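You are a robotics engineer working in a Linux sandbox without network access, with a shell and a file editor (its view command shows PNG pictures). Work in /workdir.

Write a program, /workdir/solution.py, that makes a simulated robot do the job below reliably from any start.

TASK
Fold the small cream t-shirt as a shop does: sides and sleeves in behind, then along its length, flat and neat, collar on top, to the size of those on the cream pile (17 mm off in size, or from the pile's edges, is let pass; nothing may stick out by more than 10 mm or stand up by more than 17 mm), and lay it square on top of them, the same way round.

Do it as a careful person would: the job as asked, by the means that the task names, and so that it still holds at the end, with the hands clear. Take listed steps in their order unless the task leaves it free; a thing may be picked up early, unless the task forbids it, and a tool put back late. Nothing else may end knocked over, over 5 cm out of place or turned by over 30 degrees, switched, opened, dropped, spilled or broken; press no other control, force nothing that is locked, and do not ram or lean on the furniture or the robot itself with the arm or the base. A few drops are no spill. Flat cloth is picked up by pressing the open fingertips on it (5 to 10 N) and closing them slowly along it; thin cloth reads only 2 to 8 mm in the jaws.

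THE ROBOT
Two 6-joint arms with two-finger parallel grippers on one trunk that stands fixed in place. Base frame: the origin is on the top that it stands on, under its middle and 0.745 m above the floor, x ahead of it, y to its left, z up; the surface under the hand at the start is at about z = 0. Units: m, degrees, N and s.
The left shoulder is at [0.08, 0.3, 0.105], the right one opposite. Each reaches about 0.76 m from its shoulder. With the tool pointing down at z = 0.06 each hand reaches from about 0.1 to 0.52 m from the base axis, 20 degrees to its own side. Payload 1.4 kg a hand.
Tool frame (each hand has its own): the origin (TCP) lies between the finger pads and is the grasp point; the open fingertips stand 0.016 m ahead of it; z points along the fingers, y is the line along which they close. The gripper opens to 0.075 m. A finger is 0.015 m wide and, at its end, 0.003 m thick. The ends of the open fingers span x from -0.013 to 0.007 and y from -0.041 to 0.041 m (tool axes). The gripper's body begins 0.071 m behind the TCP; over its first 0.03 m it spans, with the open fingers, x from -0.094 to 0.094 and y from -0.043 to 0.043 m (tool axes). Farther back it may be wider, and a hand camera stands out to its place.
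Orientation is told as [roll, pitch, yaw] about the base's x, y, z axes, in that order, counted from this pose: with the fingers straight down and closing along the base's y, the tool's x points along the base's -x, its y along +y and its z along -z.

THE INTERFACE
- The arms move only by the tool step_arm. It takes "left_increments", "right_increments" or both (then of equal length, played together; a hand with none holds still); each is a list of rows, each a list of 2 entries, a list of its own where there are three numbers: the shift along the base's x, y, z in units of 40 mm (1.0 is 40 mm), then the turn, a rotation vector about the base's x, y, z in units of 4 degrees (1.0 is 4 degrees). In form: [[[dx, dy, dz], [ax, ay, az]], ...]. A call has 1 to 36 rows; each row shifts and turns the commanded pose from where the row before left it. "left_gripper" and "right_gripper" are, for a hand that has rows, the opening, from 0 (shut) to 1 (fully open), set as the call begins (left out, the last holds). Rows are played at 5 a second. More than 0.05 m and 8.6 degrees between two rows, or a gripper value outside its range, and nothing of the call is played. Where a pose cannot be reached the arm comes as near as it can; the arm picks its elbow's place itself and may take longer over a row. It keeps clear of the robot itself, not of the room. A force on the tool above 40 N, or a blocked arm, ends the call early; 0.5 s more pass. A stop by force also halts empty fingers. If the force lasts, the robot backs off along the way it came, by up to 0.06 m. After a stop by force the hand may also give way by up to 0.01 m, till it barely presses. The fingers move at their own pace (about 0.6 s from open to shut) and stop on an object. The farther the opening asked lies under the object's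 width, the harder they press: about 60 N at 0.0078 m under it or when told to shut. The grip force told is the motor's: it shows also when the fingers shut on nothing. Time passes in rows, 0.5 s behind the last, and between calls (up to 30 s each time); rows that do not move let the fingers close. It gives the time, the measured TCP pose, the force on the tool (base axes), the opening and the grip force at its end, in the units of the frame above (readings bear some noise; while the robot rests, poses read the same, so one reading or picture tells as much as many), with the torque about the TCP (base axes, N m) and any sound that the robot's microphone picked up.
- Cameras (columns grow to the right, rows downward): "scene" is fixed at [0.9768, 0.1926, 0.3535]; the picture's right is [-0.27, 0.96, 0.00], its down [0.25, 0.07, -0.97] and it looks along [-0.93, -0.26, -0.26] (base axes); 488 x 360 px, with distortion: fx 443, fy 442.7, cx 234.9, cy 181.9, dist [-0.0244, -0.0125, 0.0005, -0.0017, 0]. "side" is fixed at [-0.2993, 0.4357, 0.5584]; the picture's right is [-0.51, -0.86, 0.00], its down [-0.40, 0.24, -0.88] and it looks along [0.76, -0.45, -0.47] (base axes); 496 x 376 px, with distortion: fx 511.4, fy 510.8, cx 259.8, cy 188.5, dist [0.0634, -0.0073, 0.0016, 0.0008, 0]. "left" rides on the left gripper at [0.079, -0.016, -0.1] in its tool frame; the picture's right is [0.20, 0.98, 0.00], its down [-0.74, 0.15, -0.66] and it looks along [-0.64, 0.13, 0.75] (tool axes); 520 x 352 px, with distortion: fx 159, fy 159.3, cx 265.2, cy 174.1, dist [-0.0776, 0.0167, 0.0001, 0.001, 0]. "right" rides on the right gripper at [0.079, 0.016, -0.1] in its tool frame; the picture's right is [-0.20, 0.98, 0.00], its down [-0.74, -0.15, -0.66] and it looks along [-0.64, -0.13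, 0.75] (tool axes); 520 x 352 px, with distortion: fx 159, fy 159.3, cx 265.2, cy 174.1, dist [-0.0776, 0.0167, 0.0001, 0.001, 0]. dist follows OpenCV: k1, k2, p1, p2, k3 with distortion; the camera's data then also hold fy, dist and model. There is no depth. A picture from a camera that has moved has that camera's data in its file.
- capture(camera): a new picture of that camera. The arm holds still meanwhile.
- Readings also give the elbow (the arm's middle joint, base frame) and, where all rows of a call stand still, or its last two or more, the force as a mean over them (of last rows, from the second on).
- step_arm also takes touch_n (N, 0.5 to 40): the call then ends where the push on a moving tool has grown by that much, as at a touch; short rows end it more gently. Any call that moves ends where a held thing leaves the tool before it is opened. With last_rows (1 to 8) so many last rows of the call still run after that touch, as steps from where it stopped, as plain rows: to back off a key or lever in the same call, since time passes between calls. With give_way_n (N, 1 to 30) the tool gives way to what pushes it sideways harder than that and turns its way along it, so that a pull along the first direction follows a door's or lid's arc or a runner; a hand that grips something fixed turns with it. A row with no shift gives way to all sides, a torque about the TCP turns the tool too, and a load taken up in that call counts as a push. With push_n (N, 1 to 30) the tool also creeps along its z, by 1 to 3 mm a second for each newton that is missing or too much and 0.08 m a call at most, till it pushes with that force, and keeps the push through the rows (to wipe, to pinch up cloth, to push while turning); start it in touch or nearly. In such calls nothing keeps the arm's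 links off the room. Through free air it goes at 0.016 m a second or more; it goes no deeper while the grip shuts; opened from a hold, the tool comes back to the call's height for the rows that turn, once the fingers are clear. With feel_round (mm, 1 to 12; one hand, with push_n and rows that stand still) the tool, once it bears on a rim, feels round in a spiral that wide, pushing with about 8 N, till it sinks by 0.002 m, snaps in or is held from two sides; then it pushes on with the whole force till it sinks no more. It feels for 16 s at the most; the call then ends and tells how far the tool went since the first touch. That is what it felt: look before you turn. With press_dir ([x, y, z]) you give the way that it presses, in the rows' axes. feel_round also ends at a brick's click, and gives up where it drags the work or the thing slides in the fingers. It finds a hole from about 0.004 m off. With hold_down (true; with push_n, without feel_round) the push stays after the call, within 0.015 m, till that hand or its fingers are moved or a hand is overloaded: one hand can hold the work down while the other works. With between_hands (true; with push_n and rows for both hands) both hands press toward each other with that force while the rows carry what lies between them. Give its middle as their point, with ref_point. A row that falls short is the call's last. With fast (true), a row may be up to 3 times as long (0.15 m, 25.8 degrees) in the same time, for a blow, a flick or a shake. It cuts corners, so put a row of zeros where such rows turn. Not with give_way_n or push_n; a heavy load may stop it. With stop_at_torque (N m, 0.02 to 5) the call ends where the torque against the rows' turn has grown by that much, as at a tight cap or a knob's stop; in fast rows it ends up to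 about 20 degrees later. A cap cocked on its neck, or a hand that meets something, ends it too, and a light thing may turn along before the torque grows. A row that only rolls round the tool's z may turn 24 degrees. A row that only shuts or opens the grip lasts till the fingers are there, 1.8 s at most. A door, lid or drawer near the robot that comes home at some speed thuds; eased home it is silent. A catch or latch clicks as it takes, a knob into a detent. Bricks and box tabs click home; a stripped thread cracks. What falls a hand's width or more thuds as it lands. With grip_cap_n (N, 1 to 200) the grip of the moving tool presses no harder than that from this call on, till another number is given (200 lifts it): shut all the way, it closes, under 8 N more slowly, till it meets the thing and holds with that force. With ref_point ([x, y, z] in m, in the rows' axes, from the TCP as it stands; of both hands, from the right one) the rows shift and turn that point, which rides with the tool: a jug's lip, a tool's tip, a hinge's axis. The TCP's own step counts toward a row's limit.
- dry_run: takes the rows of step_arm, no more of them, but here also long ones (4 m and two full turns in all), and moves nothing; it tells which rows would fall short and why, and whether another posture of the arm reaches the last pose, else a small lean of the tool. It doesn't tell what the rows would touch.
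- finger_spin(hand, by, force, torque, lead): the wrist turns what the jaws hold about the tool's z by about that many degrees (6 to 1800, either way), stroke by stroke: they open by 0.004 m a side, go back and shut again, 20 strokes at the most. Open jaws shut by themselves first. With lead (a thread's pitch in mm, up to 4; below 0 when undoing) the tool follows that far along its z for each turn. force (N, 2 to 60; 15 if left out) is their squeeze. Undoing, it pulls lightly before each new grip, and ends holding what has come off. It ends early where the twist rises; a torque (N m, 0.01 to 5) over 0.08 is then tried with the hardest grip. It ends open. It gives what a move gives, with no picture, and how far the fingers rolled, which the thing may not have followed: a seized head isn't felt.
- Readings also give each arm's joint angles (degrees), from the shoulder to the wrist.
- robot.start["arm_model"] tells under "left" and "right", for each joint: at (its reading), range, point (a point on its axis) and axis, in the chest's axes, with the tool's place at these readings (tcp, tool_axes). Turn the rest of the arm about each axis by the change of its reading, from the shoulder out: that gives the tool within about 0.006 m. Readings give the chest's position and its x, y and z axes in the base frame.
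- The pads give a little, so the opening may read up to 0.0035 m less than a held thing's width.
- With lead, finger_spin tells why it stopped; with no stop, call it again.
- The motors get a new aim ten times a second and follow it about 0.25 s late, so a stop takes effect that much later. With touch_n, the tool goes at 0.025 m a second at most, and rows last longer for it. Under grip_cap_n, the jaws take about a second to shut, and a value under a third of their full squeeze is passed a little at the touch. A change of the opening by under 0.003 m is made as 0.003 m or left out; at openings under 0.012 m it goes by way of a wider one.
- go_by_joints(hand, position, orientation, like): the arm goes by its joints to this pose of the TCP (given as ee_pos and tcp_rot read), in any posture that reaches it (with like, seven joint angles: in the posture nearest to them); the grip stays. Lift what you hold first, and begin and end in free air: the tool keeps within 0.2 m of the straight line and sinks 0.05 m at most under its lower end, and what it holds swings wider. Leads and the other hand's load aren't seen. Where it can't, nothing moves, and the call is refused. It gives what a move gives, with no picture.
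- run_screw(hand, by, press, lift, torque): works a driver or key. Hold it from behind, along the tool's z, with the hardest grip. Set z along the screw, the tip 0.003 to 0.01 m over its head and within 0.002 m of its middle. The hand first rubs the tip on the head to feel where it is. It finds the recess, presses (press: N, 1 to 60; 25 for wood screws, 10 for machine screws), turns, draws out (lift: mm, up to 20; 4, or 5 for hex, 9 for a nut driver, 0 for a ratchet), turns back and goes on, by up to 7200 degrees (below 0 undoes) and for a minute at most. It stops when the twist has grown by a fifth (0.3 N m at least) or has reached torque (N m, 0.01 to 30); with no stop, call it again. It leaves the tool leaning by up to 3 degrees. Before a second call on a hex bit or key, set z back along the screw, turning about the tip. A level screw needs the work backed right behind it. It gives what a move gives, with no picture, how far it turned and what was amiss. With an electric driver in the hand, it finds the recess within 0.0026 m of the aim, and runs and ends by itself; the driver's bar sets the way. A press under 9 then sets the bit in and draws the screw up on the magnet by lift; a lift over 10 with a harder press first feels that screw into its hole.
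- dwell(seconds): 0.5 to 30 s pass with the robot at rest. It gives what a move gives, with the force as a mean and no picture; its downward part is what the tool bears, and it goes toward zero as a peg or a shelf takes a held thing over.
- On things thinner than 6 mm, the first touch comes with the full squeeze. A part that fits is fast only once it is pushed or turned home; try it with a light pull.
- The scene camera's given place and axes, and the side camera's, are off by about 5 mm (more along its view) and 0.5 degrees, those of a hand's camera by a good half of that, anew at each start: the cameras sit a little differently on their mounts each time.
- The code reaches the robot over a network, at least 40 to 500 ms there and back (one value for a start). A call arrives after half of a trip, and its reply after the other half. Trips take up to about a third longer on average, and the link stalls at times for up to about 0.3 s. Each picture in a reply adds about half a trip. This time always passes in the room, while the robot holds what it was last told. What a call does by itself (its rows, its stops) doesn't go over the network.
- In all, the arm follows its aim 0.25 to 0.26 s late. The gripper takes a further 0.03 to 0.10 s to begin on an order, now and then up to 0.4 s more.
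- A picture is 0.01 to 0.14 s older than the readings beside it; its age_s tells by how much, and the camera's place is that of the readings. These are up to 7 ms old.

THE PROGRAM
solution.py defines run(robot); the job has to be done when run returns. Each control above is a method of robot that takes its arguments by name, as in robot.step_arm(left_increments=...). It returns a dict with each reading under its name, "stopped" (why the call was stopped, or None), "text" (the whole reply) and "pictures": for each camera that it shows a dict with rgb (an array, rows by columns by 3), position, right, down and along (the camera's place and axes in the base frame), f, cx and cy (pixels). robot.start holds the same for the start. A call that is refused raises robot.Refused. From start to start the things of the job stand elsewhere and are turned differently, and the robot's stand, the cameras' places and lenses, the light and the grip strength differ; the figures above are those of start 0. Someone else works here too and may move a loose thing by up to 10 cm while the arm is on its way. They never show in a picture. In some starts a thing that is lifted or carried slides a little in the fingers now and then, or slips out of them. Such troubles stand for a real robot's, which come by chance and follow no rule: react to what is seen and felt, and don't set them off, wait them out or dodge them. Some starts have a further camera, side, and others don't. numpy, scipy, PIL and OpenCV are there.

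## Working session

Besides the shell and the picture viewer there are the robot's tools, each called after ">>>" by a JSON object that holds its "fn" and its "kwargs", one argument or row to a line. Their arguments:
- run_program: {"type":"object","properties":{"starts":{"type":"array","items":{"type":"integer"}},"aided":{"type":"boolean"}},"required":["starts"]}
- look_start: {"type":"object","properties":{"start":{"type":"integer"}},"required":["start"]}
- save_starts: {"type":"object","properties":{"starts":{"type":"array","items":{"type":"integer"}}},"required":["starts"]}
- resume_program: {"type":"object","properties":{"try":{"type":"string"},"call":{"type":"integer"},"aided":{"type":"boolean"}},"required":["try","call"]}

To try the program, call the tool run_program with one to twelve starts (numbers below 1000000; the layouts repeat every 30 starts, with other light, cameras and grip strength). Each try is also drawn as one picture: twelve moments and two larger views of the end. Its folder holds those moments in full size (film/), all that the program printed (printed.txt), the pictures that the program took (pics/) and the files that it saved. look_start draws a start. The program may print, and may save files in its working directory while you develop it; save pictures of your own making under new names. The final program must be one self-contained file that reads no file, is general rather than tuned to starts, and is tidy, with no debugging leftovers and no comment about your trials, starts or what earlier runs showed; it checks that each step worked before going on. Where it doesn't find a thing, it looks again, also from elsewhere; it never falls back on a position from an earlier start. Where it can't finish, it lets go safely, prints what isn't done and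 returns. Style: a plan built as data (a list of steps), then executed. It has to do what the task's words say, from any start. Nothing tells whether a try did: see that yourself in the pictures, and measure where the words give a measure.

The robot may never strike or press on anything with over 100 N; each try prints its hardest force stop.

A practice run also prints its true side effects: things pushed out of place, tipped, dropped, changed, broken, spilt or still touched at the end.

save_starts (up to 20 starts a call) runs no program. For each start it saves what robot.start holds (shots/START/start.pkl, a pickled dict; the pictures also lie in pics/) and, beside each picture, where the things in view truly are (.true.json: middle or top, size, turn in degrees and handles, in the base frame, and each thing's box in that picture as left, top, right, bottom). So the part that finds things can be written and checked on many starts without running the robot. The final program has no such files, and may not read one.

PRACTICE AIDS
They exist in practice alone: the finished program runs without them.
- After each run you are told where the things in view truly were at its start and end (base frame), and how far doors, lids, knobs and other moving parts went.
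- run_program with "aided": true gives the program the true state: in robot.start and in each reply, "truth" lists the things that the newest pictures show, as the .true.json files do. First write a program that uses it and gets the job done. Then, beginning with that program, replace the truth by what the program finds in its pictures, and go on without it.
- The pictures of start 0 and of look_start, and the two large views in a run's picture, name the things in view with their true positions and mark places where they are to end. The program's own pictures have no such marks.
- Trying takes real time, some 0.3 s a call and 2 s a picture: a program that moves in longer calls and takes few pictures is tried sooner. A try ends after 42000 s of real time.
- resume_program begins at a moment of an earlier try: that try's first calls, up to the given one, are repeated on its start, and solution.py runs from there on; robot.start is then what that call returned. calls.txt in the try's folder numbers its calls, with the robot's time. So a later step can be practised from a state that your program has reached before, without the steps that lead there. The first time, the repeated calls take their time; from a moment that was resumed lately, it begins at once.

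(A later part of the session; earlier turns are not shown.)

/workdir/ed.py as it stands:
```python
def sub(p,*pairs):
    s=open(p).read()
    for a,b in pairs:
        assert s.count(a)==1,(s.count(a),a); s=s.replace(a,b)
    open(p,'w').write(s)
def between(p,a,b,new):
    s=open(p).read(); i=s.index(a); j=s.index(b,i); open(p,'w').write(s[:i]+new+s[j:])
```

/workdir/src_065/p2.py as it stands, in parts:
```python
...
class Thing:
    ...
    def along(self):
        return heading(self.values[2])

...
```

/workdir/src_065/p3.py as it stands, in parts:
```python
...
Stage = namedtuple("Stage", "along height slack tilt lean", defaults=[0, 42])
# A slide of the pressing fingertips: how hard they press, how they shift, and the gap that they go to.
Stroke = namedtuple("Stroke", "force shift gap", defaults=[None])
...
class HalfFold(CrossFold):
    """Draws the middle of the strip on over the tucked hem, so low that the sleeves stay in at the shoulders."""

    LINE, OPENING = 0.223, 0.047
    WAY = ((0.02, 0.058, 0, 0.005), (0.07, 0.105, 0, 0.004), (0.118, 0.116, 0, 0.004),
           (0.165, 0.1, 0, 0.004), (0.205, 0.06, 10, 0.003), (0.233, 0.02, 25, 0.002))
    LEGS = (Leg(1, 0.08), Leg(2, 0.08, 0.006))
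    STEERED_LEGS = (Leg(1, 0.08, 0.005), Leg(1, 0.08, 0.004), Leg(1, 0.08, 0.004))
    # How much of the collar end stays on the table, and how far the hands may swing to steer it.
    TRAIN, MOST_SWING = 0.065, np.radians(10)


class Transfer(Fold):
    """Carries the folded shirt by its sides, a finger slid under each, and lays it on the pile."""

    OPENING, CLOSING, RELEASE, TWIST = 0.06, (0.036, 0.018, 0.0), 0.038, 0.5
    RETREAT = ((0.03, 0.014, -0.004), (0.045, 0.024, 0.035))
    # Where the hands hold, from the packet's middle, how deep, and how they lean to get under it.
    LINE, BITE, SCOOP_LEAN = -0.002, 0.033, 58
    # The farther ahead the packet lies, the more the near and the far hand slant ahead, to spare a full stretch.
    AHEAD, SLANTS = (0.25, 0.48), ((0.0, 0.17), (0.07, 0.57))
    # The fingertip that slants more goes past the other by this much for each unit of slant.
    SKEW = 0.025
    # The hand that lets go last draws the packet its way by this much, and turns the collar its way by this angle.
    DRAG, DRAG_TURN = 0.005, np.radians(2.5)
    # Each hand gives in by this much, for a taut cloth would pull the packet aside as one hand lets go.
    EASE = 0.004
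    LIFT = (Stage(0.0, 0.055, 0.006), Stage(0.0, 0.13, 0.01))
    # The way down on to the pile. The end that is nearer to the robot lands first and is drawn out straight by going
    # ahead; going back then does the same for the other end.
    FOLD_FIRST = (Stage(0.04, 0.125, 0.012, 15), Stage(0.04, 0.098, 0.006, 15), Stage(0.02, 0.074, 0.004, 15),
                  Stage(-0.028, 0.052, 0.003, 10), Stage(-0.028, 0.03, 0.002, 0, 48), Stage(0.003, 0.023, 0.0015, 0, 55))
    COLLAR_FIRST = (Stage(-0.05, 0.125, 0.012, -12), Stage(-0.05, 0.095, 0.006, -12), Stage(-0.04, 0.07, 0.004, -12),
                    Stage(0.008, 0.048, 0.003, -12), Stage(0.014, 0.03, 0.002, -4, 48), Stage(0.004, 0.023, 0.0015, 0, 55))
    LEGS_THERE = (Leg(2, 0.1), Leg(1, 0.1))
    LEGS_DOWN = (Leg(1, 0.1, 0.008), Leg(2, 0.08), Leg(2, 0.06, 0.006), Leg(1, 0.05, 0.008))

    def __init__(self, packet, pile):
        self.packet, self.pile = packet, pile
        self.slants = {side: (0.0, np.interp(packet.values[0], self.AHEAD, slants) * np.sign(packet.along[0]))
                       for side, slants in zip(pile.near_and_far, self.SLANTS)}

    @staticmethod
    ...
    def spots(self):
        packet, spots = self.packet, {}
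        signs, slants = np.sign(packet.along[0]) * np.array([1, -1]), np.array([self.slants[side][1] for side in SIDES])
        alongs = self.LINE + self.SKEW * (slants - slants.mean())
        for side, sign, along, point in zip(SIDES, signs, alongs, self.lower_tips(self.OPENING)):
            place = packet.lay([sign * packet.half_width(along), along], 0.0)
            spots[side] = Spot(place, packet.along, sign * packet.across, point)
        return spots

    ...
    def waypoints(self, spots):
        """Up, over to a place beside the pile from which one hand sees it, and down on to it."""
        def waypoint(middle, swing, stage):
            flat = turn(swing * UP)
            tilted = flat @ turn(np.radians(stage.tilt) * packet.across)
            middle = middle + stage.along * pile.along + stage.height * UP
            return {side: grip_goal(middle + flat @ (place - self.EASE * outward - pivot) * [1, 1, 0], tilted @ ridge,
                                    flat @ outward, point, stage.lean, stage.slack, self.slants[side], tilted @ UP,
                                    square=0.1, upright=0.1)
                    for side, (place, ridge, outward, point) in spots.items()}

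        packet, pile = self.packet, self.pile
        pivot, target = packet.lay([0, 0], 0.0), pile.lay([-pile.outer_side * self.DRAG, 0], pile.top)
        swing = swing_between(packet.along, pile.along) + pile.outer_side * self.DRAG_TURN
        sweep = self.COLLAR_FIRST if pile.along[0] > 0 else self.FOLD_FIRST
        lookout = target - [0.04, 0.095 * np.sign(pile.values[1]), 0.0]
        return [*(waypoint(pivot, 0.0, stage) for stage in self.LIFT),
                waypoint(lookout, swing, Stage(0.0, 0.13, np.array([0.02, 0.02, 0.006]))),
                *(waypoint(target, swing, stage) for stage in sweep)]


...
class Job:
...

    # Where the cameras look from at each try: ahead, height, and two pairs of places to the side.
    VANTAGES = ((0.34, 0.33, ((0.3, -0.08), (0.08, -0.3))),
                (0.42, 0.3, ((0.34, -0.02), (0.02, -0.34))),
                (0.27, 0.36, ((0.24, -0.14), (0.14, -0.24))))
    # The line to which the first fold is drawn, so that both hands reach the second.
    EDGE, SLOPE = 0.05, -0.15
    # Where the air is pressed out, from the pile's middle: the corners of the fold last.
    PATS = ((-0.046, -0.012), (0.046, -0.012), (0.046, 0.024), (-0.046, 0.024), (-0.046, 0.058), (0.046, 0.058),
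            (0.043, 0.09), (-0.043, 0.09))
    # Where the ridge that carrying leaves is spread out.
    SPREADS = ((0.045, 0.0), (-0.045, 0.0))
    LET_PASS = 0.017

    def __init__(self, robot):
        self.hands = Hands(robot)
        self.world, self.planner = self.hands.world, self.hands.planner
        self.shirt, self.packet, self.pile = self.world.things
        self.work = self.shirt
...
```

```bash
cd /workdir && sed -n 1,400p src/p2.py
```

```text
# -------------------------------------------------------------------- vision

class View:
    """A hand camera's picture, with its lens and its place."""

    FINGER_END = [(0.008, -0.001, 0.019), (0.008, 0.005, 0.019), (-0.014, -0.001, 0.019), (0.008, 0.01, -0.02),
                  (-0.03, -0.001, -0.02), (0.008, -0.001, -0.02)]
    FINGER_ROOT = FINGER_END[3:] + [(0.008, 0.03, -0.05), (0.0, 0.035, -0.075), (0.0, 0.0, -0.075), (-0.07, 0.0, -0.07)]
    BODY = [(x, y, z) for x in (0.0, -0.09) for y in (-0.05, 0.05) for z in (-0.056, -0.11)]

    def __init__(self, picture, side, q, tcp, tool, gap):
        self.side, self.q, self.tcp, self.tool, self.gap = side, q, tcp, tool, gap
        self.lens = picture
        self.read_axes = np.column_stack([picture[name] for name in ("right", "down", "along")])
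        self.read_place = np.array(picture["position"], float)
        self.axes, self.place = self.read_axes, self.read_place
        logs = np.log(cv2.GaussianBlur(picture["rgb"].astype(np.float32), (0, 0), 0.8) + 4)
        self.light = logs[..., 1].copy()
        self.warmth = logs[..., 0] - logs[..., 2]
        self.purple = logs[..., 2] - 1.5 * logs[..., 1] + 0.5 * logs[..., 0]
        self.clear = np.ones(self.light.shape, np.float32)
        hulls = [np.array(self.BODY)] + [(np.array(hull) + [0, gap / 2, 0]) * [1, sign, 1]
                                         for hull in (self.FINGER_END, self.FINGER_ROOT) for sign in (1, -1)]
        for hull in hulls:
            cv2.fillConvexPoly(self.clear, cv2.convexHull(self.project(tcp + hull @ tool.T).astype(np.int32)), 0)
        self.clear = cv2.erode(self.clear, np.ones((7, 7)), borderValue=0)
        self.obstacles, self.moves = np.zeros((0, 4)), None

    def project(self, points):
        local = (points - self.place) @ self.axes
        depth = np.maximum(local[..., 2], 1e-3)
        x, y = local[..., 0] / depth, local[..., 1] / depth
        k1, k2, p1, p2, _ = self.lens["dist"]
        r2 = np.minimum(x * x + y * y, 6.0)
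        gain = 1 + k1 * r2 + k2 * r2 * r2
        column = self.lens["f"] * (x * gain + 2 * p1 * x * y + p2 * r2 * (1 + 2 * x * x / (x * x + y * y + 1e-9)))
        row = self.lens["fy"] * (y * gain + 2 * p2 * x * y + p1 * r2 * (1 + 2 * y * y / (x * x + y * y + 1e-9)))
        return np.clip(np.stack([column + self.lens["cx"], row + self.lens["cy"]], -1), -3000, 3000)

    def slopes(self, points):
        """How the pixel of each point moves with the point: (points, 2, 3)."""
        return np.stack([self.project(points + 1e-4 * axis) - self.project(points) for axis in np.eye(3)], -1) / 1e-4

    def sample(self, image, pixels):
        """The image at these pixels; NaN outside the picture and on the hand."""
        at = [pixels[..., 1], pixels[..., 0]]
        clear = map_coordinates(self.clear, at, order=0) > 0
        return np.where(clear, map_coordinates(image, at, order=1), np.nan)

    def hidden(self, points):
        """Which points lie behind the obstacles, each a ball's middle and radius."""
        rays, offsets = unit(points - self.place), self.obstacles[:, :3] - self.place
        ahead = rays @ offsets.T
        aside = np.sqrt(np.maximum((offsets ** 2).sum(-1) - ahead ** 2, 0))
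        return ((ahead > 0) & (aside < self.obstacles[:, 3] + 0.005)).any(-1)

    def from_above(self, image, points):
        """The image laid out on a grid of points."""
        return np.where(self.hidden(points), np.nan, self.sample(image, self.project(points)))

    def ink(self, points):
        """How surely each point of a grid shows the purple print."""
        purple = self.from_above(self.purple, points)
        return np.clip((purple - np.nanpercentile(purple, 70)) / 0.15 - 0.5, 0, 1)

    def lens_shift(self):
        """How far the camera sits off its given place in tool axes, going by the fingertips; None if unclear."""
        shifts = []
        for sign in (1, -1):
            end = self.tcp + self.tool @ [0.006, sign * (self.gap / 2 + 0.0015), 0.016]
            apex, root = self.project(np.array([end, end + self.tool @ [-0.002, sign * 0.001, -0.022]]))
            way = unit(apex - root)
            along, across = np.meshgrid(np.arange(-16, 9, 0.25), np.arange(-9, 9.1, 0.25), indexing="ij")
            pixels = apex + along[..., None] * way + across[..., None] * np.array([-way[1], way[0]])
            light = np.exp(map_coordinates(self.light, [pixels[..., 1], pixels[..., 0]], order=1))
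            dark, bright = np.percentile(light[:16], 10), np.percentile(light[-16:], 10)
            finger = light < (dark + bright) / 2
            if bright < 1.6 * dark or finger[-4:].any():
                return None
            finger &= along > along[finger].max() - 4
            if np.ptp(across[finger]) > 8:
                return None
            miss = pixels[finger].mean(0) + 1.5 * way - apex
            shifts.append(-np.linalg.pinv(self.slopes(end[None])[0]) @ miss)
        return self.tool.T @ np.mean(shifts, 0)


def trace(corners, step=0.009):
    """Points along a row of corners, each with the normal to the right of the way."""
    points, normals = [], []
    for first, second in zip(corners, corners[1:]):
        count = max(1, round(np.linalg.norm(second - first) / step))
        points += [first + (second - first) * (k + 0.5) / count for k in range(count)]
        normals += [unit(second - first)[::-1] * [1, -1]] * count
    return np.array(points), np.array(normals)


def both_halves(points, normals):
    return np.vstack([points, points * [-1, 1]]), np.vstack([normals, normals * [-1, 1]])


class Thing:
    """Something flat whose values begin with x, y and heading.

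    Its own coordinates are (across, along); along runs from the collar toward the hem.
    """

    RELIEF = 0.0
    values, found = np.zeros(3), False

    @property
    def along(self):
        return heading(self.values[2])

    @property
    def across(self):
        return np.cross(UP, self.along)

    def lay(self, flat, height, values=None):
        """Places in the room of points given in the thing's own coordinates."""
        x, y, angle = (self.values if values is None else values)[:3]
        flat, along = np.asarray(flat, float), heading(angle)
        places = [x, y, 0.0] + flat[..., :1] * np.cross(UP, along) + flat[..., 1:] * along
        return places + np.asarray(height)[..., None] * UP

    def own(self, places):
        offset = places - self.lay([0, 0], 0.0)
        return np.stack([offset @ self.across, offset @ self.along], -1)

    def facing(self, view):
        """The outline points that can be matched from the view's place."""
        return True

    def marks(self, view):
        """Points of the print in own coordinates, and the pixels where the view shows them."""
        return np.zeros((0, 2)), np.zeros((0, 2))


class Shirt(Thing):
    """The shirt. Further values: stretch, shear, bend, loft, three for each folded edge, and their thickness."""

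    LENGTH, HALF_BODY, HALF_SPAN = 0.434, 0.1664, 0.256
    PATTERN = np.array([(0, 0.001), (0.03, -0.002), (0.054, -0.012), (0.066, -0.001), (0.135, 0.0275), (0.165, 0.042),
                        (HALF_SPAN, 0.095), (0.202, 0.184), (0.166, 0.17), (HALF_BODY, LENGTH), (0, LENGTH)])
    PRINT = np.array([0.0, 0.15])
    PATCHES = np.array([(0, 0.122), (-0.034, 0.14), (0.034, 0.14), (-0.034, 0.172), (0.034, 0.172), (0, 0.16), (0, 0.22)])
    HEIGHT, ROLL = 0.003, 0.006
    SPREAD = np.array([0.04, 0.04, 0.12] + [0.0003] * 4 + [0.008] * 6 + [0.003])
    EDGE = {1: slice(7, 10), -1: slice(10, 13)}

    def __init__(self):
        self.values = np.zeros(len(self.SPREAD))
        self.folded, self.print_image = [], None
        self.retrace()

    @property
    def middle(self):
        return self.lay([0, self.extent / 2], 0.0)

    def edge(self, side, along, values=None):
        """How far the folded edge on that side lies from the middle line."""
        top, hem, bulge = (self.values if values is None else values)[self.EDGE[side]]
        share = along / self.LENGTH
        return top + (hem - top) * share + 4 * bulge * share * (1 - share)

    def midway(self, along):
        """The place on the table midway between the folded edges."""
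        return self.warp([(self.edge(1, along) - self.edge(-1, along)) / 2, along], 0.0)

    def retrace(self, extent=LENGTH):
        """Trace the outline as it is with the sides that are folded, as far as extent from the neck."""
        flat, normals = both_halves(*trace(self.PATTERN))
        owner = np.zeros(len(flat))
        for side in self.folded:
            keep = side * flat[:, 0] < 0.078
            along = np.arange(0.025, self.LENGTH - 0.01, 0.009)
            flat = np.vstack([flat[keep], np.column_stack([0 * along, along])])
            normals = np.vstack([normals[keep], np.tile([side, 0], (len(along), 1))])
            owner = np.r_[owner[keep], np.full(len(along), side)]
        keep = flat[:, 1] <= extent
        self.extent, self.flat, self.normals, self.owner = extent, flat[keep], normals[keep], owner[keep]
        self.roughness = np.where(self.owner != 0, 0.003, 0.002 if self.folded else 0.0012)

    def warp(self, flat, height, values=None):
        values = self.values if values is None else values
        stretch, shear, bend = values[3:6]
        across, along = np.moveaxis(np.asarray(flat, float), -1, 0)
        middle = along - self.LENGTH / 2
        bent = [across + bend * middle ** 2, along + stretch * middle + across * (shear - 2 * bend * middle)]
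        return self.lay(np.stack(bent, -1), height, values)

    def outline(self, values=None, eye=UP):
        """Points of the outline; a folded edge is round, so its outline depends on where the eye is."""
        values = self.values if values is None else values
        flat, rolled = self.flat.copy(), self.owner != 0
        for side in self.folded:
            flat[self.owner == side, 0] = side * self.edge(side, flat[self.owner == side, 1], values)
        slant = np.arctan2(((flat - self.own(eye)) * self.normals).sum(-1), eye[2])
        flat += (rolled * self.ROLL * (np.cos(slant) - 1))[:, None] * self.normals
        loft = (slant > 0) * values[13]
        rolled_height = self.ROLL * (1 + np.sin(slant)) + loft
        plain_height = self.HEIGHT + 0.001 * len(self.folded) + 0.4 * loft
        return self.warp(flat, np.where(rolled, rolled_height, plain_height), values)

    def on_print(self, flat, values=None):
        return self.warp(flat, self.HEIGHT + (self.values if values is None else values)[6], values)

    def print_in(self, view):
        """The chest as the view shows it, one pixel to the millimetre."""
        grid = np.stack(np.meshgrid(np.arange(-80, 81), np.arange(75, 266)), -1) / 1000
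        return view.from_above(view.light, self.on_print(grid)).astype(np.float32)

    def marks(self, view):
        found, half, reach = [], 16, 9
        if self.print_image is not None:
            seen = self.print_in(view)
            for patch in self.PATCHES[self.PATCHES[:, 1] < self.extent]:
                column, row = np.round(patch * 1000).astype(int) + [80, -75]
                known, window = (image[row - size:row + size + 1, column - size:column + size + 1]
                                 for image, size in ((self.print_image, half), (seen, half + reach)))
                if np.isnan(known).any() or np.isnan(window).mean() > 0.1:
                    continue
                scores = cv2.matchTemplate(np.nan_to_num(window, nan=np.nanmedian(window)), known, cv2.TM_CCOEFF_NORMED)
                weights = np.maximum(scores - scores.max() + 0.04, 0)
                shift = np.array([(weights * index).sum() for index in np.indices(scores.shape)[::-1]]) / weights.sum()
                if scores.max() > 0.72 and np.abs(shift - reach).max() < reach - 1.5:
                    found.append((patch, view.project(self.on_print(patch + (shift - reach) / 1000))))
        return np.array(found).reshape(-1, 2, 2).transpose(1, 0, 2)


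class Pile(Thing):
    """The top shirt of the pile. Further values: its height."""

    SIZE = np.array([0.189, 0.229])
    PATTERN = np.array([(0, -0.102), (0.03, -0.104), (0.054, -0.111), (0.066, -0.103), (0.091, -0.095), (0.092, 0.1),
                        (0.08, 0.112), (0, 0.112)])
    PRINT = np.array([0.0, 0.048])
    HEIGHT = 0.029
    SPREAD = np.array([0.04, 0.04, 0.12, 0.002])

    def __init__(self):
        self.values = np.zeros(len(self.SPREAD))
        self.flat, self.normals = both_halves(*trace(self.PATTERN))
        self.roughness = np.full(len(self.flat), 0.003)

    @property
    def top(self):
        return self.HEIGHT + self.values[3] + 0.013

    @property
    def near_and_far(self):
        """The hand on the pile's side, and the other."""
        return SIDES[::1 if self.values[1] > 0 else -1]

    @property
    def outer_side(self):
        """Which way along across leads away from the robot's middle."""
        return np.sign(self.across[1] * self.values[1])

    def outline(self, values=None, eye=UP):
        return self.lay(self.flat, self.HEIGHT + (self.values if values is None else values)[3], values)

    def facing(self, view):
        """The edges behind which the camera sees the table and not the shirt below."""
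        return ((self.flat - self.own(view.place)) * self.normals).sum(-1) > 0.3 * (view.place[2] - self.HEIGHT)

    def distance(self, places):
        beyond = np.abs(self.own(places)) - self.SIZE / 2
        beyond = np.concatenate([beyond, places[..., 2:] - self.top], -1)
        return np.linalg.norm(np.maximum(beyond, 0), axis=-1) + np.minimum(beyond.max(-1), 0)


class Packet(Thing):
    """The shirt once it is folded. Further values: the height that it lies at, its thickness, and six of shape."""

    PATTERN = np.array([(0, -0.102), (0.03, -0.104), (0.054, -0.113), (0.066, -0.103), (0.091, -0.094), (0.086, 0.1),
                        (0.074, 0.113), (0, 0.113)])
    PRINT, INK = Pile.PRINT, np.array([0.0, 0.02])
    HEIGHT, RELIEF = 0.018, 1.0
    SPREAD = np.array([0.015, 0.015, 0.05, 0.0003, 0.15, 0.005, 0.005, 0.008, 0.003, 0.004, 0.007])

    def __init__(self):
        self.values = np.zeros(len(self.SPREAD))
        self.flat, self.normals = both_halves(*trace(self.PATTERN))
        self.roughness = np.full(len(self.flat), 0.0035)
        across, along = np.clip(self.flat / [0.08, 0.1], -1, 1).T
        side, none = np.sign(across) * (np.abs(across) > 0.85), 0 * along
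        # Width at the shoulders and at the fold, length, shear, one side longer, and the collar off the middle.
        self.shapes = np.array([(side * (1 - along) / 2, none), (side * (1 + along) / 2, none), (none, along / 2),
                                (along, across), (none, along * across), ((side == 0) & (along < 0), none)]).T
        self.thickness = np.interp(along, [-1.0, -0.5, 1.0], [0.012, 0.028, 0.034])

    @property
    def middle(self):
        return self.lay([0, 0], self.values[3] + self.HEIGHT)

    def shape(self, values=None):
        return self.flat + self.shapes @ (self.values if values is None else values)[5:]

    def half_width(self, along):
        return np.interp(along, [-0.1, 0.1], self.PATTERN[4:6, 0] + self.values[5:7])

    def outline(self, values=None, eye=UP):
        """Points of the outline: high up on the edges that the eye looks over, low down on those that it faces."""
        values = self.values if values is None else values
        slant = np.arctan2(((self.flat - self.own(eye)) * self.normals).sum(-1), eye[2])
        height = (1 + values[4]) * self.thickness * (0.5 + 0.35 * np.tanh(3 * slant))
        return self.lay(self.shape(values), values[3] + height, values)

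    def print_place(self, views):
        """The middle of the ink that both views show on top."""
        grid = np.stack(np.meshgrid(*[np.arange(-0.1, 0.1, 0.004)] * 2), -1) + self.PRINT
        places = self.lay(grid, self.values[3] + 0.028)
        ink = np.nan_to_num(np.fmin(*[view.ink(places) for view in views]))
        return np.average(places.reshape(-1, 3), 0, ink.ravel() + 1e-9)


def search(thing, views, avoid=None):
    """The x, y and heading at which the thing's outline and print best match the views.

    A thing that has been found before is sought only round about where it was. avoid is another thing's print.
    """
    cell = 0.005
    grid = np.stack(np.meshgrid(np.arange(-0.1, 0.9, cell), np.arange(-0.7, 0.7, cell), indexing="ij"), -1)
    places = np.concatenate([grid, np.full(grid.shape[:2] + (1,), thing.HEIGHT)], -1)
    layers = []
    for view in views:
        slope = np.stack(np.gradient(cv2.GaussianBlur(view.from_above(view.warmth, places), (5, 5), 1.0)), -1)
        slope /= np.maximum(np.linalg.norm(slope, axis=-1, keepdims=True), 0.06)
        layers.append(np.nan_to_num(np.dstack([slope, view.ink(places)])))
    evidence = cv2.GaussianBlur(np.sum(layers, 0), (0, 0), 1.5) * 3
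    evidence[..., :2] /= np.maximum(np.linalg.norm(evidence[..., :2], axis=-1, keepdims=True), 1)
    evidence[..., 2] = cv2.blur(np.minimum(evidence[..., 2], 1), (15, 15))
    if avoid is not None:
        evidence[np.linalg.norm(places - avoid, axis=-1) < 0.1, 2] = -1
    spectra = np.fft.rfft2(evidence, axes=(0, 1))
    flat = thing.own(thing.outline())
    best, allowed = (-np.inf, None), (grid[..., 0] > 0.05) & (np.abs(grid[..., 1]) < 0.55)
    if thing.found:
        allowed &= np.linalg.norm(grid - thing.values[:2], axis=-1) < 0.14
    for angle in np.radians(np.arange(0, 360, 4)):
        pose = (0.0, 0.0, angle)
        cells = np.round(thing.lay(np.vstack([flat, thing.PRINT]), 0.0, pose)[:, :2] / cell).astype(int)
        stencil = np.zeros(evidence.shape)
        stencil[cells[:-1, 0], cells[:-1, 1], :2] = thing.lay(thing.normals, 0.0, pose)[:, :2] / len(flat)
        stencil[cells[-1, 0], cells[-1, 1], 2] = 0.6
        scores = np.fft.irfft2((spectra * np.fft.rfft2(stencil, axes=(0, 1)).conj()).sum(-1), evidence.shape[:2])
        scores *= allowed
        if scores.max() > best[0]:
            best = (scores.max(), np.r_[grid[np.unravel_index(scores.argmax(), scores.shape)], angle])
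    return best[1]


def room_beyond(pile, view):
    """How far to the side the view shows the table going on beyond the pile, by the wood's warm colour."""
    sideways = np.arange(np.abs(pile.outline()[:, 1]).max() + 0.025, 0.7, 0.002)
    x, y = np.meshgrid(pile.values[0] + np.arange(-0.12, 0.12, 0.01), np.sign(pile.values[1]) * sideways)
    warmth = np.sort(np.nan_to_num(view.from_above(view.warmth, np.dstack([x, y, 0 * x])), nan=-1.0), axis=1)[:, -6]
    return sideways[np.argmax(warmth < np.median(warmth[:8]) - 0.2)]


class World:
    """Kalman estimate of the flaws in the arms' readings and of where the shirt and the pile are."""

    TWIST_SPREADS = [(0.018, 0.013)] + [(0.002, 0.002)] * 5 + [(0.005, 0.004)]
    ANGLE_SPREADS = np.radians([0.7, 1.7, 1.5, 2.7, 1.3, 2.0, 0.0])
    PASSING = np.radians(0.2)
    SHAKE = np.array([0.002] * 3 + [0.0006] * 3)
    MATCH = 0.5

    def __init__(self, arms):
        self.arms = dict(zip(SIDES, arms))
        self.things = self.shirt, self.packet, self.pile = Shirt(), Packet(), Pile()
        blocks = [self.flaw_covariance(arm) for arm in arms]
        blocks += [np.diag(spread ** 2) for spread in (Shirt.SPREAD, Packet.SPREAD, Pile.SPREAD, self.SHAKE)]
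        ends = np.cumsum([len(block) for block in blocks])
        names = (*SIDES, *self.things, "shake")
        self.slots = {name: np.arange(end - len(block), end) for name, end, block in zip(names, ends, blocks)}
        self.mean, self.cov = np.zeros(ends[-1]), block_diag(*blocks)
        self.last_q = {side: self.arms[side].rest for side in SIDES}
        self.random = np.random.default_rng(0)

    def flaw_covariance(self, arm):
        blocks = []
        for axis, angle, (tilt, shift) in zip([*arm.axes, UP], self.ANGLE_SPREADS, self.TWIST_SPREADS):
            blocks += [tilt ** 2 * np.eye(3) + angle ** 2 * np.outer(axis, axis), shift ** 2 * np.eye(3)]
        return block_diag(*blocks, self.PASSING ** 2 * np.eye(6))

    def adopt(self, mean):
        self.mean = mean
        for thing in self.things:
            thing.values = mean[self.slots[thing]]

    def forget(self, slots, values, spread):
        """Set these values anew, unrelated to all else."""
        self.cov[slots, :] = self.cov[:, slots] = 0
        self.cov[slots, slots] = np.square(spread)
        self.mean[slots] = values
```

```bash
cd /workdir && sed -n 401,800p src/p2.py
```

```text
        self.adopt(self.mean)

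    def true_arm(self, side, nudge=0.0):
        return self.arms[side].flawed(self.mean[self.slots[side]] + nudge)

    def correction(self, side, q):
        """The turn and shift that take the hand from where it is read to where it truly is."""
        read, true = self.arms[side].chain(q), self.true_arm(side).chain(q)
        rot = true[1] @ read[1].T
        return rot, true[0] - rot @ read[0]

    def camera_moves(self, view):
        """How the view's camera turns and shifts with the state: (6, state)."""
        tcp, tool = self.true_arm(view.side).chain(view.q)[:2]
        slots, moves = self.slots[view.side], np.zeros((6, len(self.mean)))
        for slot, nudge in zip(slots, 1e-5 * np.eye(len(slots))):
            moved, turned = self.true_arm(view.side, nudge).chain(view.q)[:2]
            swing = turn_between(tool, turned)
            moves[:, slot] = np.r_[swing, moved - tcp + np.cross(swing, view.place - tcp)] / 1e-5
        moves[:, self.slots["shake"]] = np.eye(6)
        return moves

    def drift(self, side, q):
        """Let the passing errors fade by how far the arm has moved."""
        kept = 0.97 * np.exp(-np.linalg.norm(q - self.last_q[side]) / 0.8)
        slots = self.slots[side][-6:]
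        self.mean[slots] *= kept
        self.cov[slots, :] *= kept
        self.cov[:, slots] *= kept
        self.cov[slots, slots] += (1 - kept ** 2) * self.PASSING ** 2
        self.last_q[side] = q

    def touch(self, side, q, points, height, spread):
        """Take in that the lowest of these points of the tool is at that height."""
        def lowest(nudge):
            tcp, tool = self.true_arm(side, nudge).chain(q)[:2]
            return tcp[2] + (points @ tool[2]).min()

        self.drift(side, q)
        slots, row = self.slots[side], np.zeros(len(self.mean))
        row[slots] = [(lowest(nudge) - lowest(0.0)) / 1e-5 for nudge in 1e-5 * np.eye(len(slots))]
        gain = self.cov @ row / (row @ self.cov @ row + spread ** 2)
        self.adopt(self.mean + gain * (height - lowest(0.0)))
        self.cov = self.cov - np.outer(gain, row @ self.cov)

    def settle(self, view):
        """Put the view's camera where the estimate has it."""
        rot, shift = self.correction(view.side, view.q)
        shake = self.mean[self.slots["shake"]]
        view.axes = turn(shake[:3]) @ rot @ view.read_axes
        view.place = rot @ view.read_place + shift + shake[3:]

    def sensitivity(self, view, thing, locate):
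        """The pixels of the points locate(values), their slopes, and how they move with the state."""
        points = locate(thing.values)
        moves = np.zeros(points.shape + (len(self.mean),))
        for slot, nudge in zip(self.slots[thing], 1e-5 * np.eye(len(thing.values))):
            moves[..., slot] = (locate(thing.values + nudge) - points) / 1e-5
        moves -= np.cross(np.eye(3), points[:, None] - view.place).transpose(0, 2, 1) @ view.moves[:3] + view.moves[3:]
        slopes = view.slopes(points)
        return view.project(points), slopes, slopes @ moves

    def edges(self, view, thing, offsets):
        """For the outline points in view: the step in colour at offsets across the edge, and how the edge moves."""
        pixels, slopes, moves = self.sensitivity(view, thing, lambda values: thing.outline(values, view.place))
        outward = thing.normals[:, :1] * thing.across + thing.normals[:, 1:] * thing.along
        tangent = np.einsum("nij,nj->ni", slopes, np.cross(UP, outward))
        normal = unit(tangent[:, ::-1] * [1, -1] + 1e-9)
        scale = np.einsum("ni,nij,nj->n", normal, slopes, outward)
        normal *= np.sign(scale)[:, None]
        outer, inner = (view.sample(view.warmth, pixels[:, None] + (offsets[:, None] + side) * normal[:, None])
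                        for side in (1.5, -1.5))
        steps = outer - inner
        seen = ~np.isnan(steps[:, np.abs(offsets) <= 2]).any(1) & thing.facing(view) & ~view.hidden(thing.outline())
        seen &= np.abs(scale) > 120
        upward = np.einsum("ni,ni->n", normal, slopes[..., 2])
        noise = 1.6 * np.hypot(0.45, np.hypot(scale, thing.RELIEF * upward) * thing.roughness)
        return np.nan_to_num(steps[seen]), np.einsum("ni,nij->nj", normal, moves)[seen], noise[seen], seen

    def rough_fit(self, view, things):
        """Move the estimate to the best of many drawn guesses, narrowing the draw round by round."""
        offsets = np.arange(-40.0, 41.0)
        parts = [self.edges(view, thing, offsets) for thing in things]
        steps, moves = (np.vstack([part[i] for part in parts]) for i in (0, 1))
        if len(steps) < 10:
            return
        root = np.linalg.cholesky(self.cov + 1e-12 * np.eye(len(self.cov)))
        basis = np.linalg.svd(moves @ root, full_matrices=False)[2][:9].T
        moves, centre, spread = moves @ root @ basis, np.zeros(9), 1.3 * np.eye(9)
        for blur in (4.0, 3.0, 2.0, 1.5, 1.0):
            response = cv2.GaussianBlur(np.clip(steps, 0, 0.3), (0, 1), blur) * blur
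            draws = centre + self.random.standard_normal((2500, 9)) @ spread.T
            where = np.clip(np.round(draws @ moves.T).astype(int) + 40, 0, 80)
            scores = response[np.arange(len(steps)), where].sum(1) - 0.05 * (draws ** 2).sum(1)
            elite = draws[np.argsort(scores)[-60:]]
            centre, spread = elite[-20:].mean(0), np.linalg.cholesky(1.5 * np.cov(elite.T) + 1e-6 * np.eye(9))
        self.adopt(self.mean + root @ basis @ centre)

    def observe(self, view, things, learn=True):
        """Fit the view to the things. Returns, for each, the share of its outline in view that was matched."""
        self.drift(view.side, view.q)
        self.forget(self.slots["shake"], 0.0, self.SHAKE)
        prior, information = self.mean.copy(), np.linalg.inv(self.cov + 1e-12 * np.eye(len(self.cov)))
        self.settle(view)
        view.moves = self.camera_moves(view)
        self.rough_fit(view, things)
        for reach in (7, 5, 4, 4):
            self.settle(view)
            offsets = np.arange(-reach, reach + 0.1, 0.25)
            rows, misses, shares = [], [], []
            for thing in things:
                steps, moves, noise, _ = self.edges(view, thing, offsets)
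                peaks = steps.max(1, initial=0)
                weights = np.maximum(steps - 0.65 * peaks[:, None], 0) + 1e-9
                miss, found = weights @ offsets / weights.sum(1) / noise, peaks > 0.1
                rows.append((moves / noise[:, None])[found])
                misses.append(miss[found])
                shares.append((found & (np.abs(miss) < 1.3)).sum() / len(miss) if len(miss) >= 12 else np.nan)
                flat, shown = thing.marks(view)
                if len(flat):
                    pixels, slopes, moves = self.sensitivity(view, thing, lambda values: thing.on_print(flat, values))
                    noise = np.hypot(0.4, 0.001 * np.linalg.norm(slopes, axis=-1))
                    rows.append((moves / noise[..., None]).reshape(-1, len(prior)))
                    misses.append(((shown - pixels) / noise).ravel())
            rows, misses, step = np.vstack(rows), np.concatenate(misses), np.zeros(len(prior))
            for _ in range(4):
                weighted = rows.T / (1 + (misses - rows @ step) ** 2)
                pull = weighted @ misses + information @ (prior - self.mean)
                step = np.linalg.solve(information + weighted @ rows, pull)
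            self.adopt(self.mean + step)
        self.settle(view)
        if not learn or any(share < self.MATCH for share in shares):
            self.adopt(prior)
        else:
            self.cov = np.linalg.inv(information + weighted @ rows)
        return shares
```

```bash
cd /workdir && cat > /tmp/e.py <<'E'
from ed import *
p='src/p3.py'
sub(p,
('''    # Where the hands hold, from the packet's middle, how deep, and how they lean to get under it.
    LINE, BITE, SCOOP_LEAN = -0.002, 0.033, 58
''','''    # How deep the hands hold, and how they lean to get under the packet.
    BITE, SCOOP_LEAN = 0.033, 58
'''),
('''        alongs = self.LINE + self.SKEW''','''        alongs = self.landing.line + self.SKEW'''),
('''        sweep = self.COLLAR_FIRST if pile.along[0] > 0 else self.FOLD_FIRST
''',''),
('for stage in sweep)]','for stage in self.landing.stages)]'),
('pile.outer_side * self.DRAG_TURN','pile.outer_side * np.radians(self.landing.swing)'),
('''    # The hand that lets go last draws the packet its way by this much, and turns the collar its way by this angle.
    DRAG, DRAG_TURN = 0.005, np.radians(2.5)
''','''    # The hand that lets go last draws the packet its way by this much.
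    DRAG = 0.005
'''),
('''        self.packet, self.pile = packet, pile
        self.slants''','''        self.packet, self.pile = packet, pile
        self.landing = self.COLLAR_NEAR if pile.along[0] > 0 else self.COLLAR_FAR
        self.slants'''),
('''# A slide of the pressing''','''# How it is landed: where it is held from its middle, by how many degrees letting go turns it, and the stages down.
Landing = namedtuple("Landing", "line swing stages")
# A slide of the pressing'''),
('''    PATS = ((-0.046, -0.012), (0.046, -0.012), (0.046, 0.024), (-0.046, 0.024), (-0.046, 0.058), (0.046, 0.058),
            (0.043, 0.09), (-0.043, 0.09))
''','''    PATS = ((-0.046, 0.02), (0.046, 0.02), (0.046, 0.056), (-0.046, 0.056), (-0.043, 0.09), (0.043, 0.09))
'''))
between(p,"    # The way down on to the pile. The end","    LEGS_THERE =",'''    # The fold lands first and is drawn out straight by going on toward the collar; going back does the same for that.
    # Slanting hands let a collar that is next to the robot droop more, so it is held nearer and taken past the pile.
    COLLAR_FAR = Landing(-0.002, 1.2, (
        Stage(0.04, 0.125, 0.012, 15), Stage(0.04, 0.098, 0.006, 15), Stage(0.02, 0.074, 0.004, 15),
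        Stage(-0.028, 0.052, 0.003, 10), Stage(-0.028, 0.03, 0.002, 0, 48), Stage(0.003, 0.023, 0.0015, 0, 55)))
    COLLAR_NEAR = Landing(-0.012, 2.5, (
        Stage(0.02, 0.125, 0.012, 15), Stage(0.015, 0.098, 0.006, 15), Stage(-0.012, 0.072, 0.004, 15),
        Stage(-0.052, 0.05, 0.003, 12), Stage(-0.05, 0.03, 0.002, 0, 48), Stage(0.003, 0.023, 0.0015, 0, 55)))
''')
E
PYTHONPATH=/workdir python /tmp/e.py; cat ed.py; sed -n '/^class Transfer/,/def lower_tips/p' src/p3.py; cat pats.py
```

```text
def sub(p,*pairs):
    s=open(p).read()
    for a,b in pairs:
        assert s.count(a)==1,(s.count(a),a); s=s.replace(a,b)
    open(p,'w').write(s)
def between(p,a,b,new):
    s=open(p).read(); i=s.index(a); j=s.index(b,i); open(p,'w').write(s[:i]+new+s[j:])
class Transfer(Fold):
    """Carries the folded shirt by its sides, a finger slid under each, and lays it on the pile."""

    OPENING, CLOSING, RELEASE, TWIST = 0.06, (0.036, 0.018, 0.0), 0.038, 0.5
    RETREAT = ((0.03, 0.014, -0.004), (0.045, 0.024, 0.035))
    # How deep the hands hold, and how they lean to get under the packet.
    BITE, SCOOP_LEAN = 0.033, 58
    # The farther ahead the packet lies, the more the near and the far hand slant ahead, to spare a full stretch.
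    AHEAD, SLANTS = (0.25, 0.48), ((0.0, 0.17), (0.07, 0.57))
    # The fingertip that slants more goes past the other by this much for each unit of slant.
    SKEW = 0.025
    # The hand that lets go last draws the packet its way by this much.
    DRAG = 0.005
    # Each hand gives in by this much, for a taut cloth would pull the packet aside as one hand lets go.
    EASE = 0.004
    LIFT = (Stage(0.0, 0.055, 0.006), Stage(0.0, 0.13, 0.01))
    # The fold lands first and is drawn out straight by going on toward the collar; going back does the same for that.
    # Slanting hands let a collar that is next to the robot droop more, so it is held nearer and taken past the pile.
    COLLAR_FAR = Landing(-0.002, 1.2, (
        Stage(0.04, 0.125, 0.012, 15), Stage(0.04, 0.098, 0.006, 15), Stage(0.02, 0.074, 0.004, 15),
        Stage(-0.028, 0.052, 0.003, 10), Stage(-0.028, 0.03, 0.002, 0, 48), Stage(0.003, 0.023, 0.0015, 0, 55)))
    COLLAR_NEAR = Landing(-0.012, 2.5, (
        Stage(0.02, 0.125, 0.012, 15), Stage(0.015, 0.098, 0.006, 15), Stage(-0.012, 0.072, 0.004, 15),
        Stage(-0.052, 0.05, 0.003, 12), Stage(-0.05, 0.03, 0.002, 0, 48), Stage(0.003, 0.023, 0.0015, 0, 55)))
    LEGS_THERE = (Leg(2, 0.1), Leg(1, 0.1))
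    LEGS_DOWN = (Leg(1, 0.1, 0.008), Leg(2, 0.08), Leg(2, 0.06, 0.006), Leg(1, 0.05, 0.008))

    def __init__(self, packet, pile):
        self.packet, self.pile = packet, pile
        self.landing = self.COLLAR_NEAR if pile.along[0] > 0 else self.COLLAR_FAR
        self.slants = {side: (0.0, np.interp(packet.values[0], self.AHEAD, slants) * np.sign(packet.along[0]))
                       for side, slants in zip(pile.near_and_far, self.SLANTS)}

    @staticmethod
    def lower_tips(opening):
import pickle,sys,numpy as np
for d in sys.argv[1:]:
    D=pickle.load(open(d+'/views.pkl','rb')); V=[v for v in D['views'] if v.get('at')==8][-1]['packet']
    print(d[5:].replace('_start','s'),'table w%.0f/%.0f l%.0f'%(182+2e3*V[5],172+2e3*V[6],226+1e3*V[7]),*['%.0f'%(x['top_z']*1e3) for n,tag,t in D['truth'] if tag=='pat' for x in t if 'neck' in x])
```

```bash
cd /workdir && sed -i 's/LINE, OPENING = 0.223, 0.047/LINE, OPENING = 0.222, 0.047/' src/p3.py && cat > src/vary.py <<'E'
_B={'Transfer.COLLAR_NEAR':Landing(-0.015,2.5,Transfer.COLLAR_FAR.stages)}
VARY = {240:_B,242:_B,255:_B}
E
./build.sh
```

```text
(no output)
```

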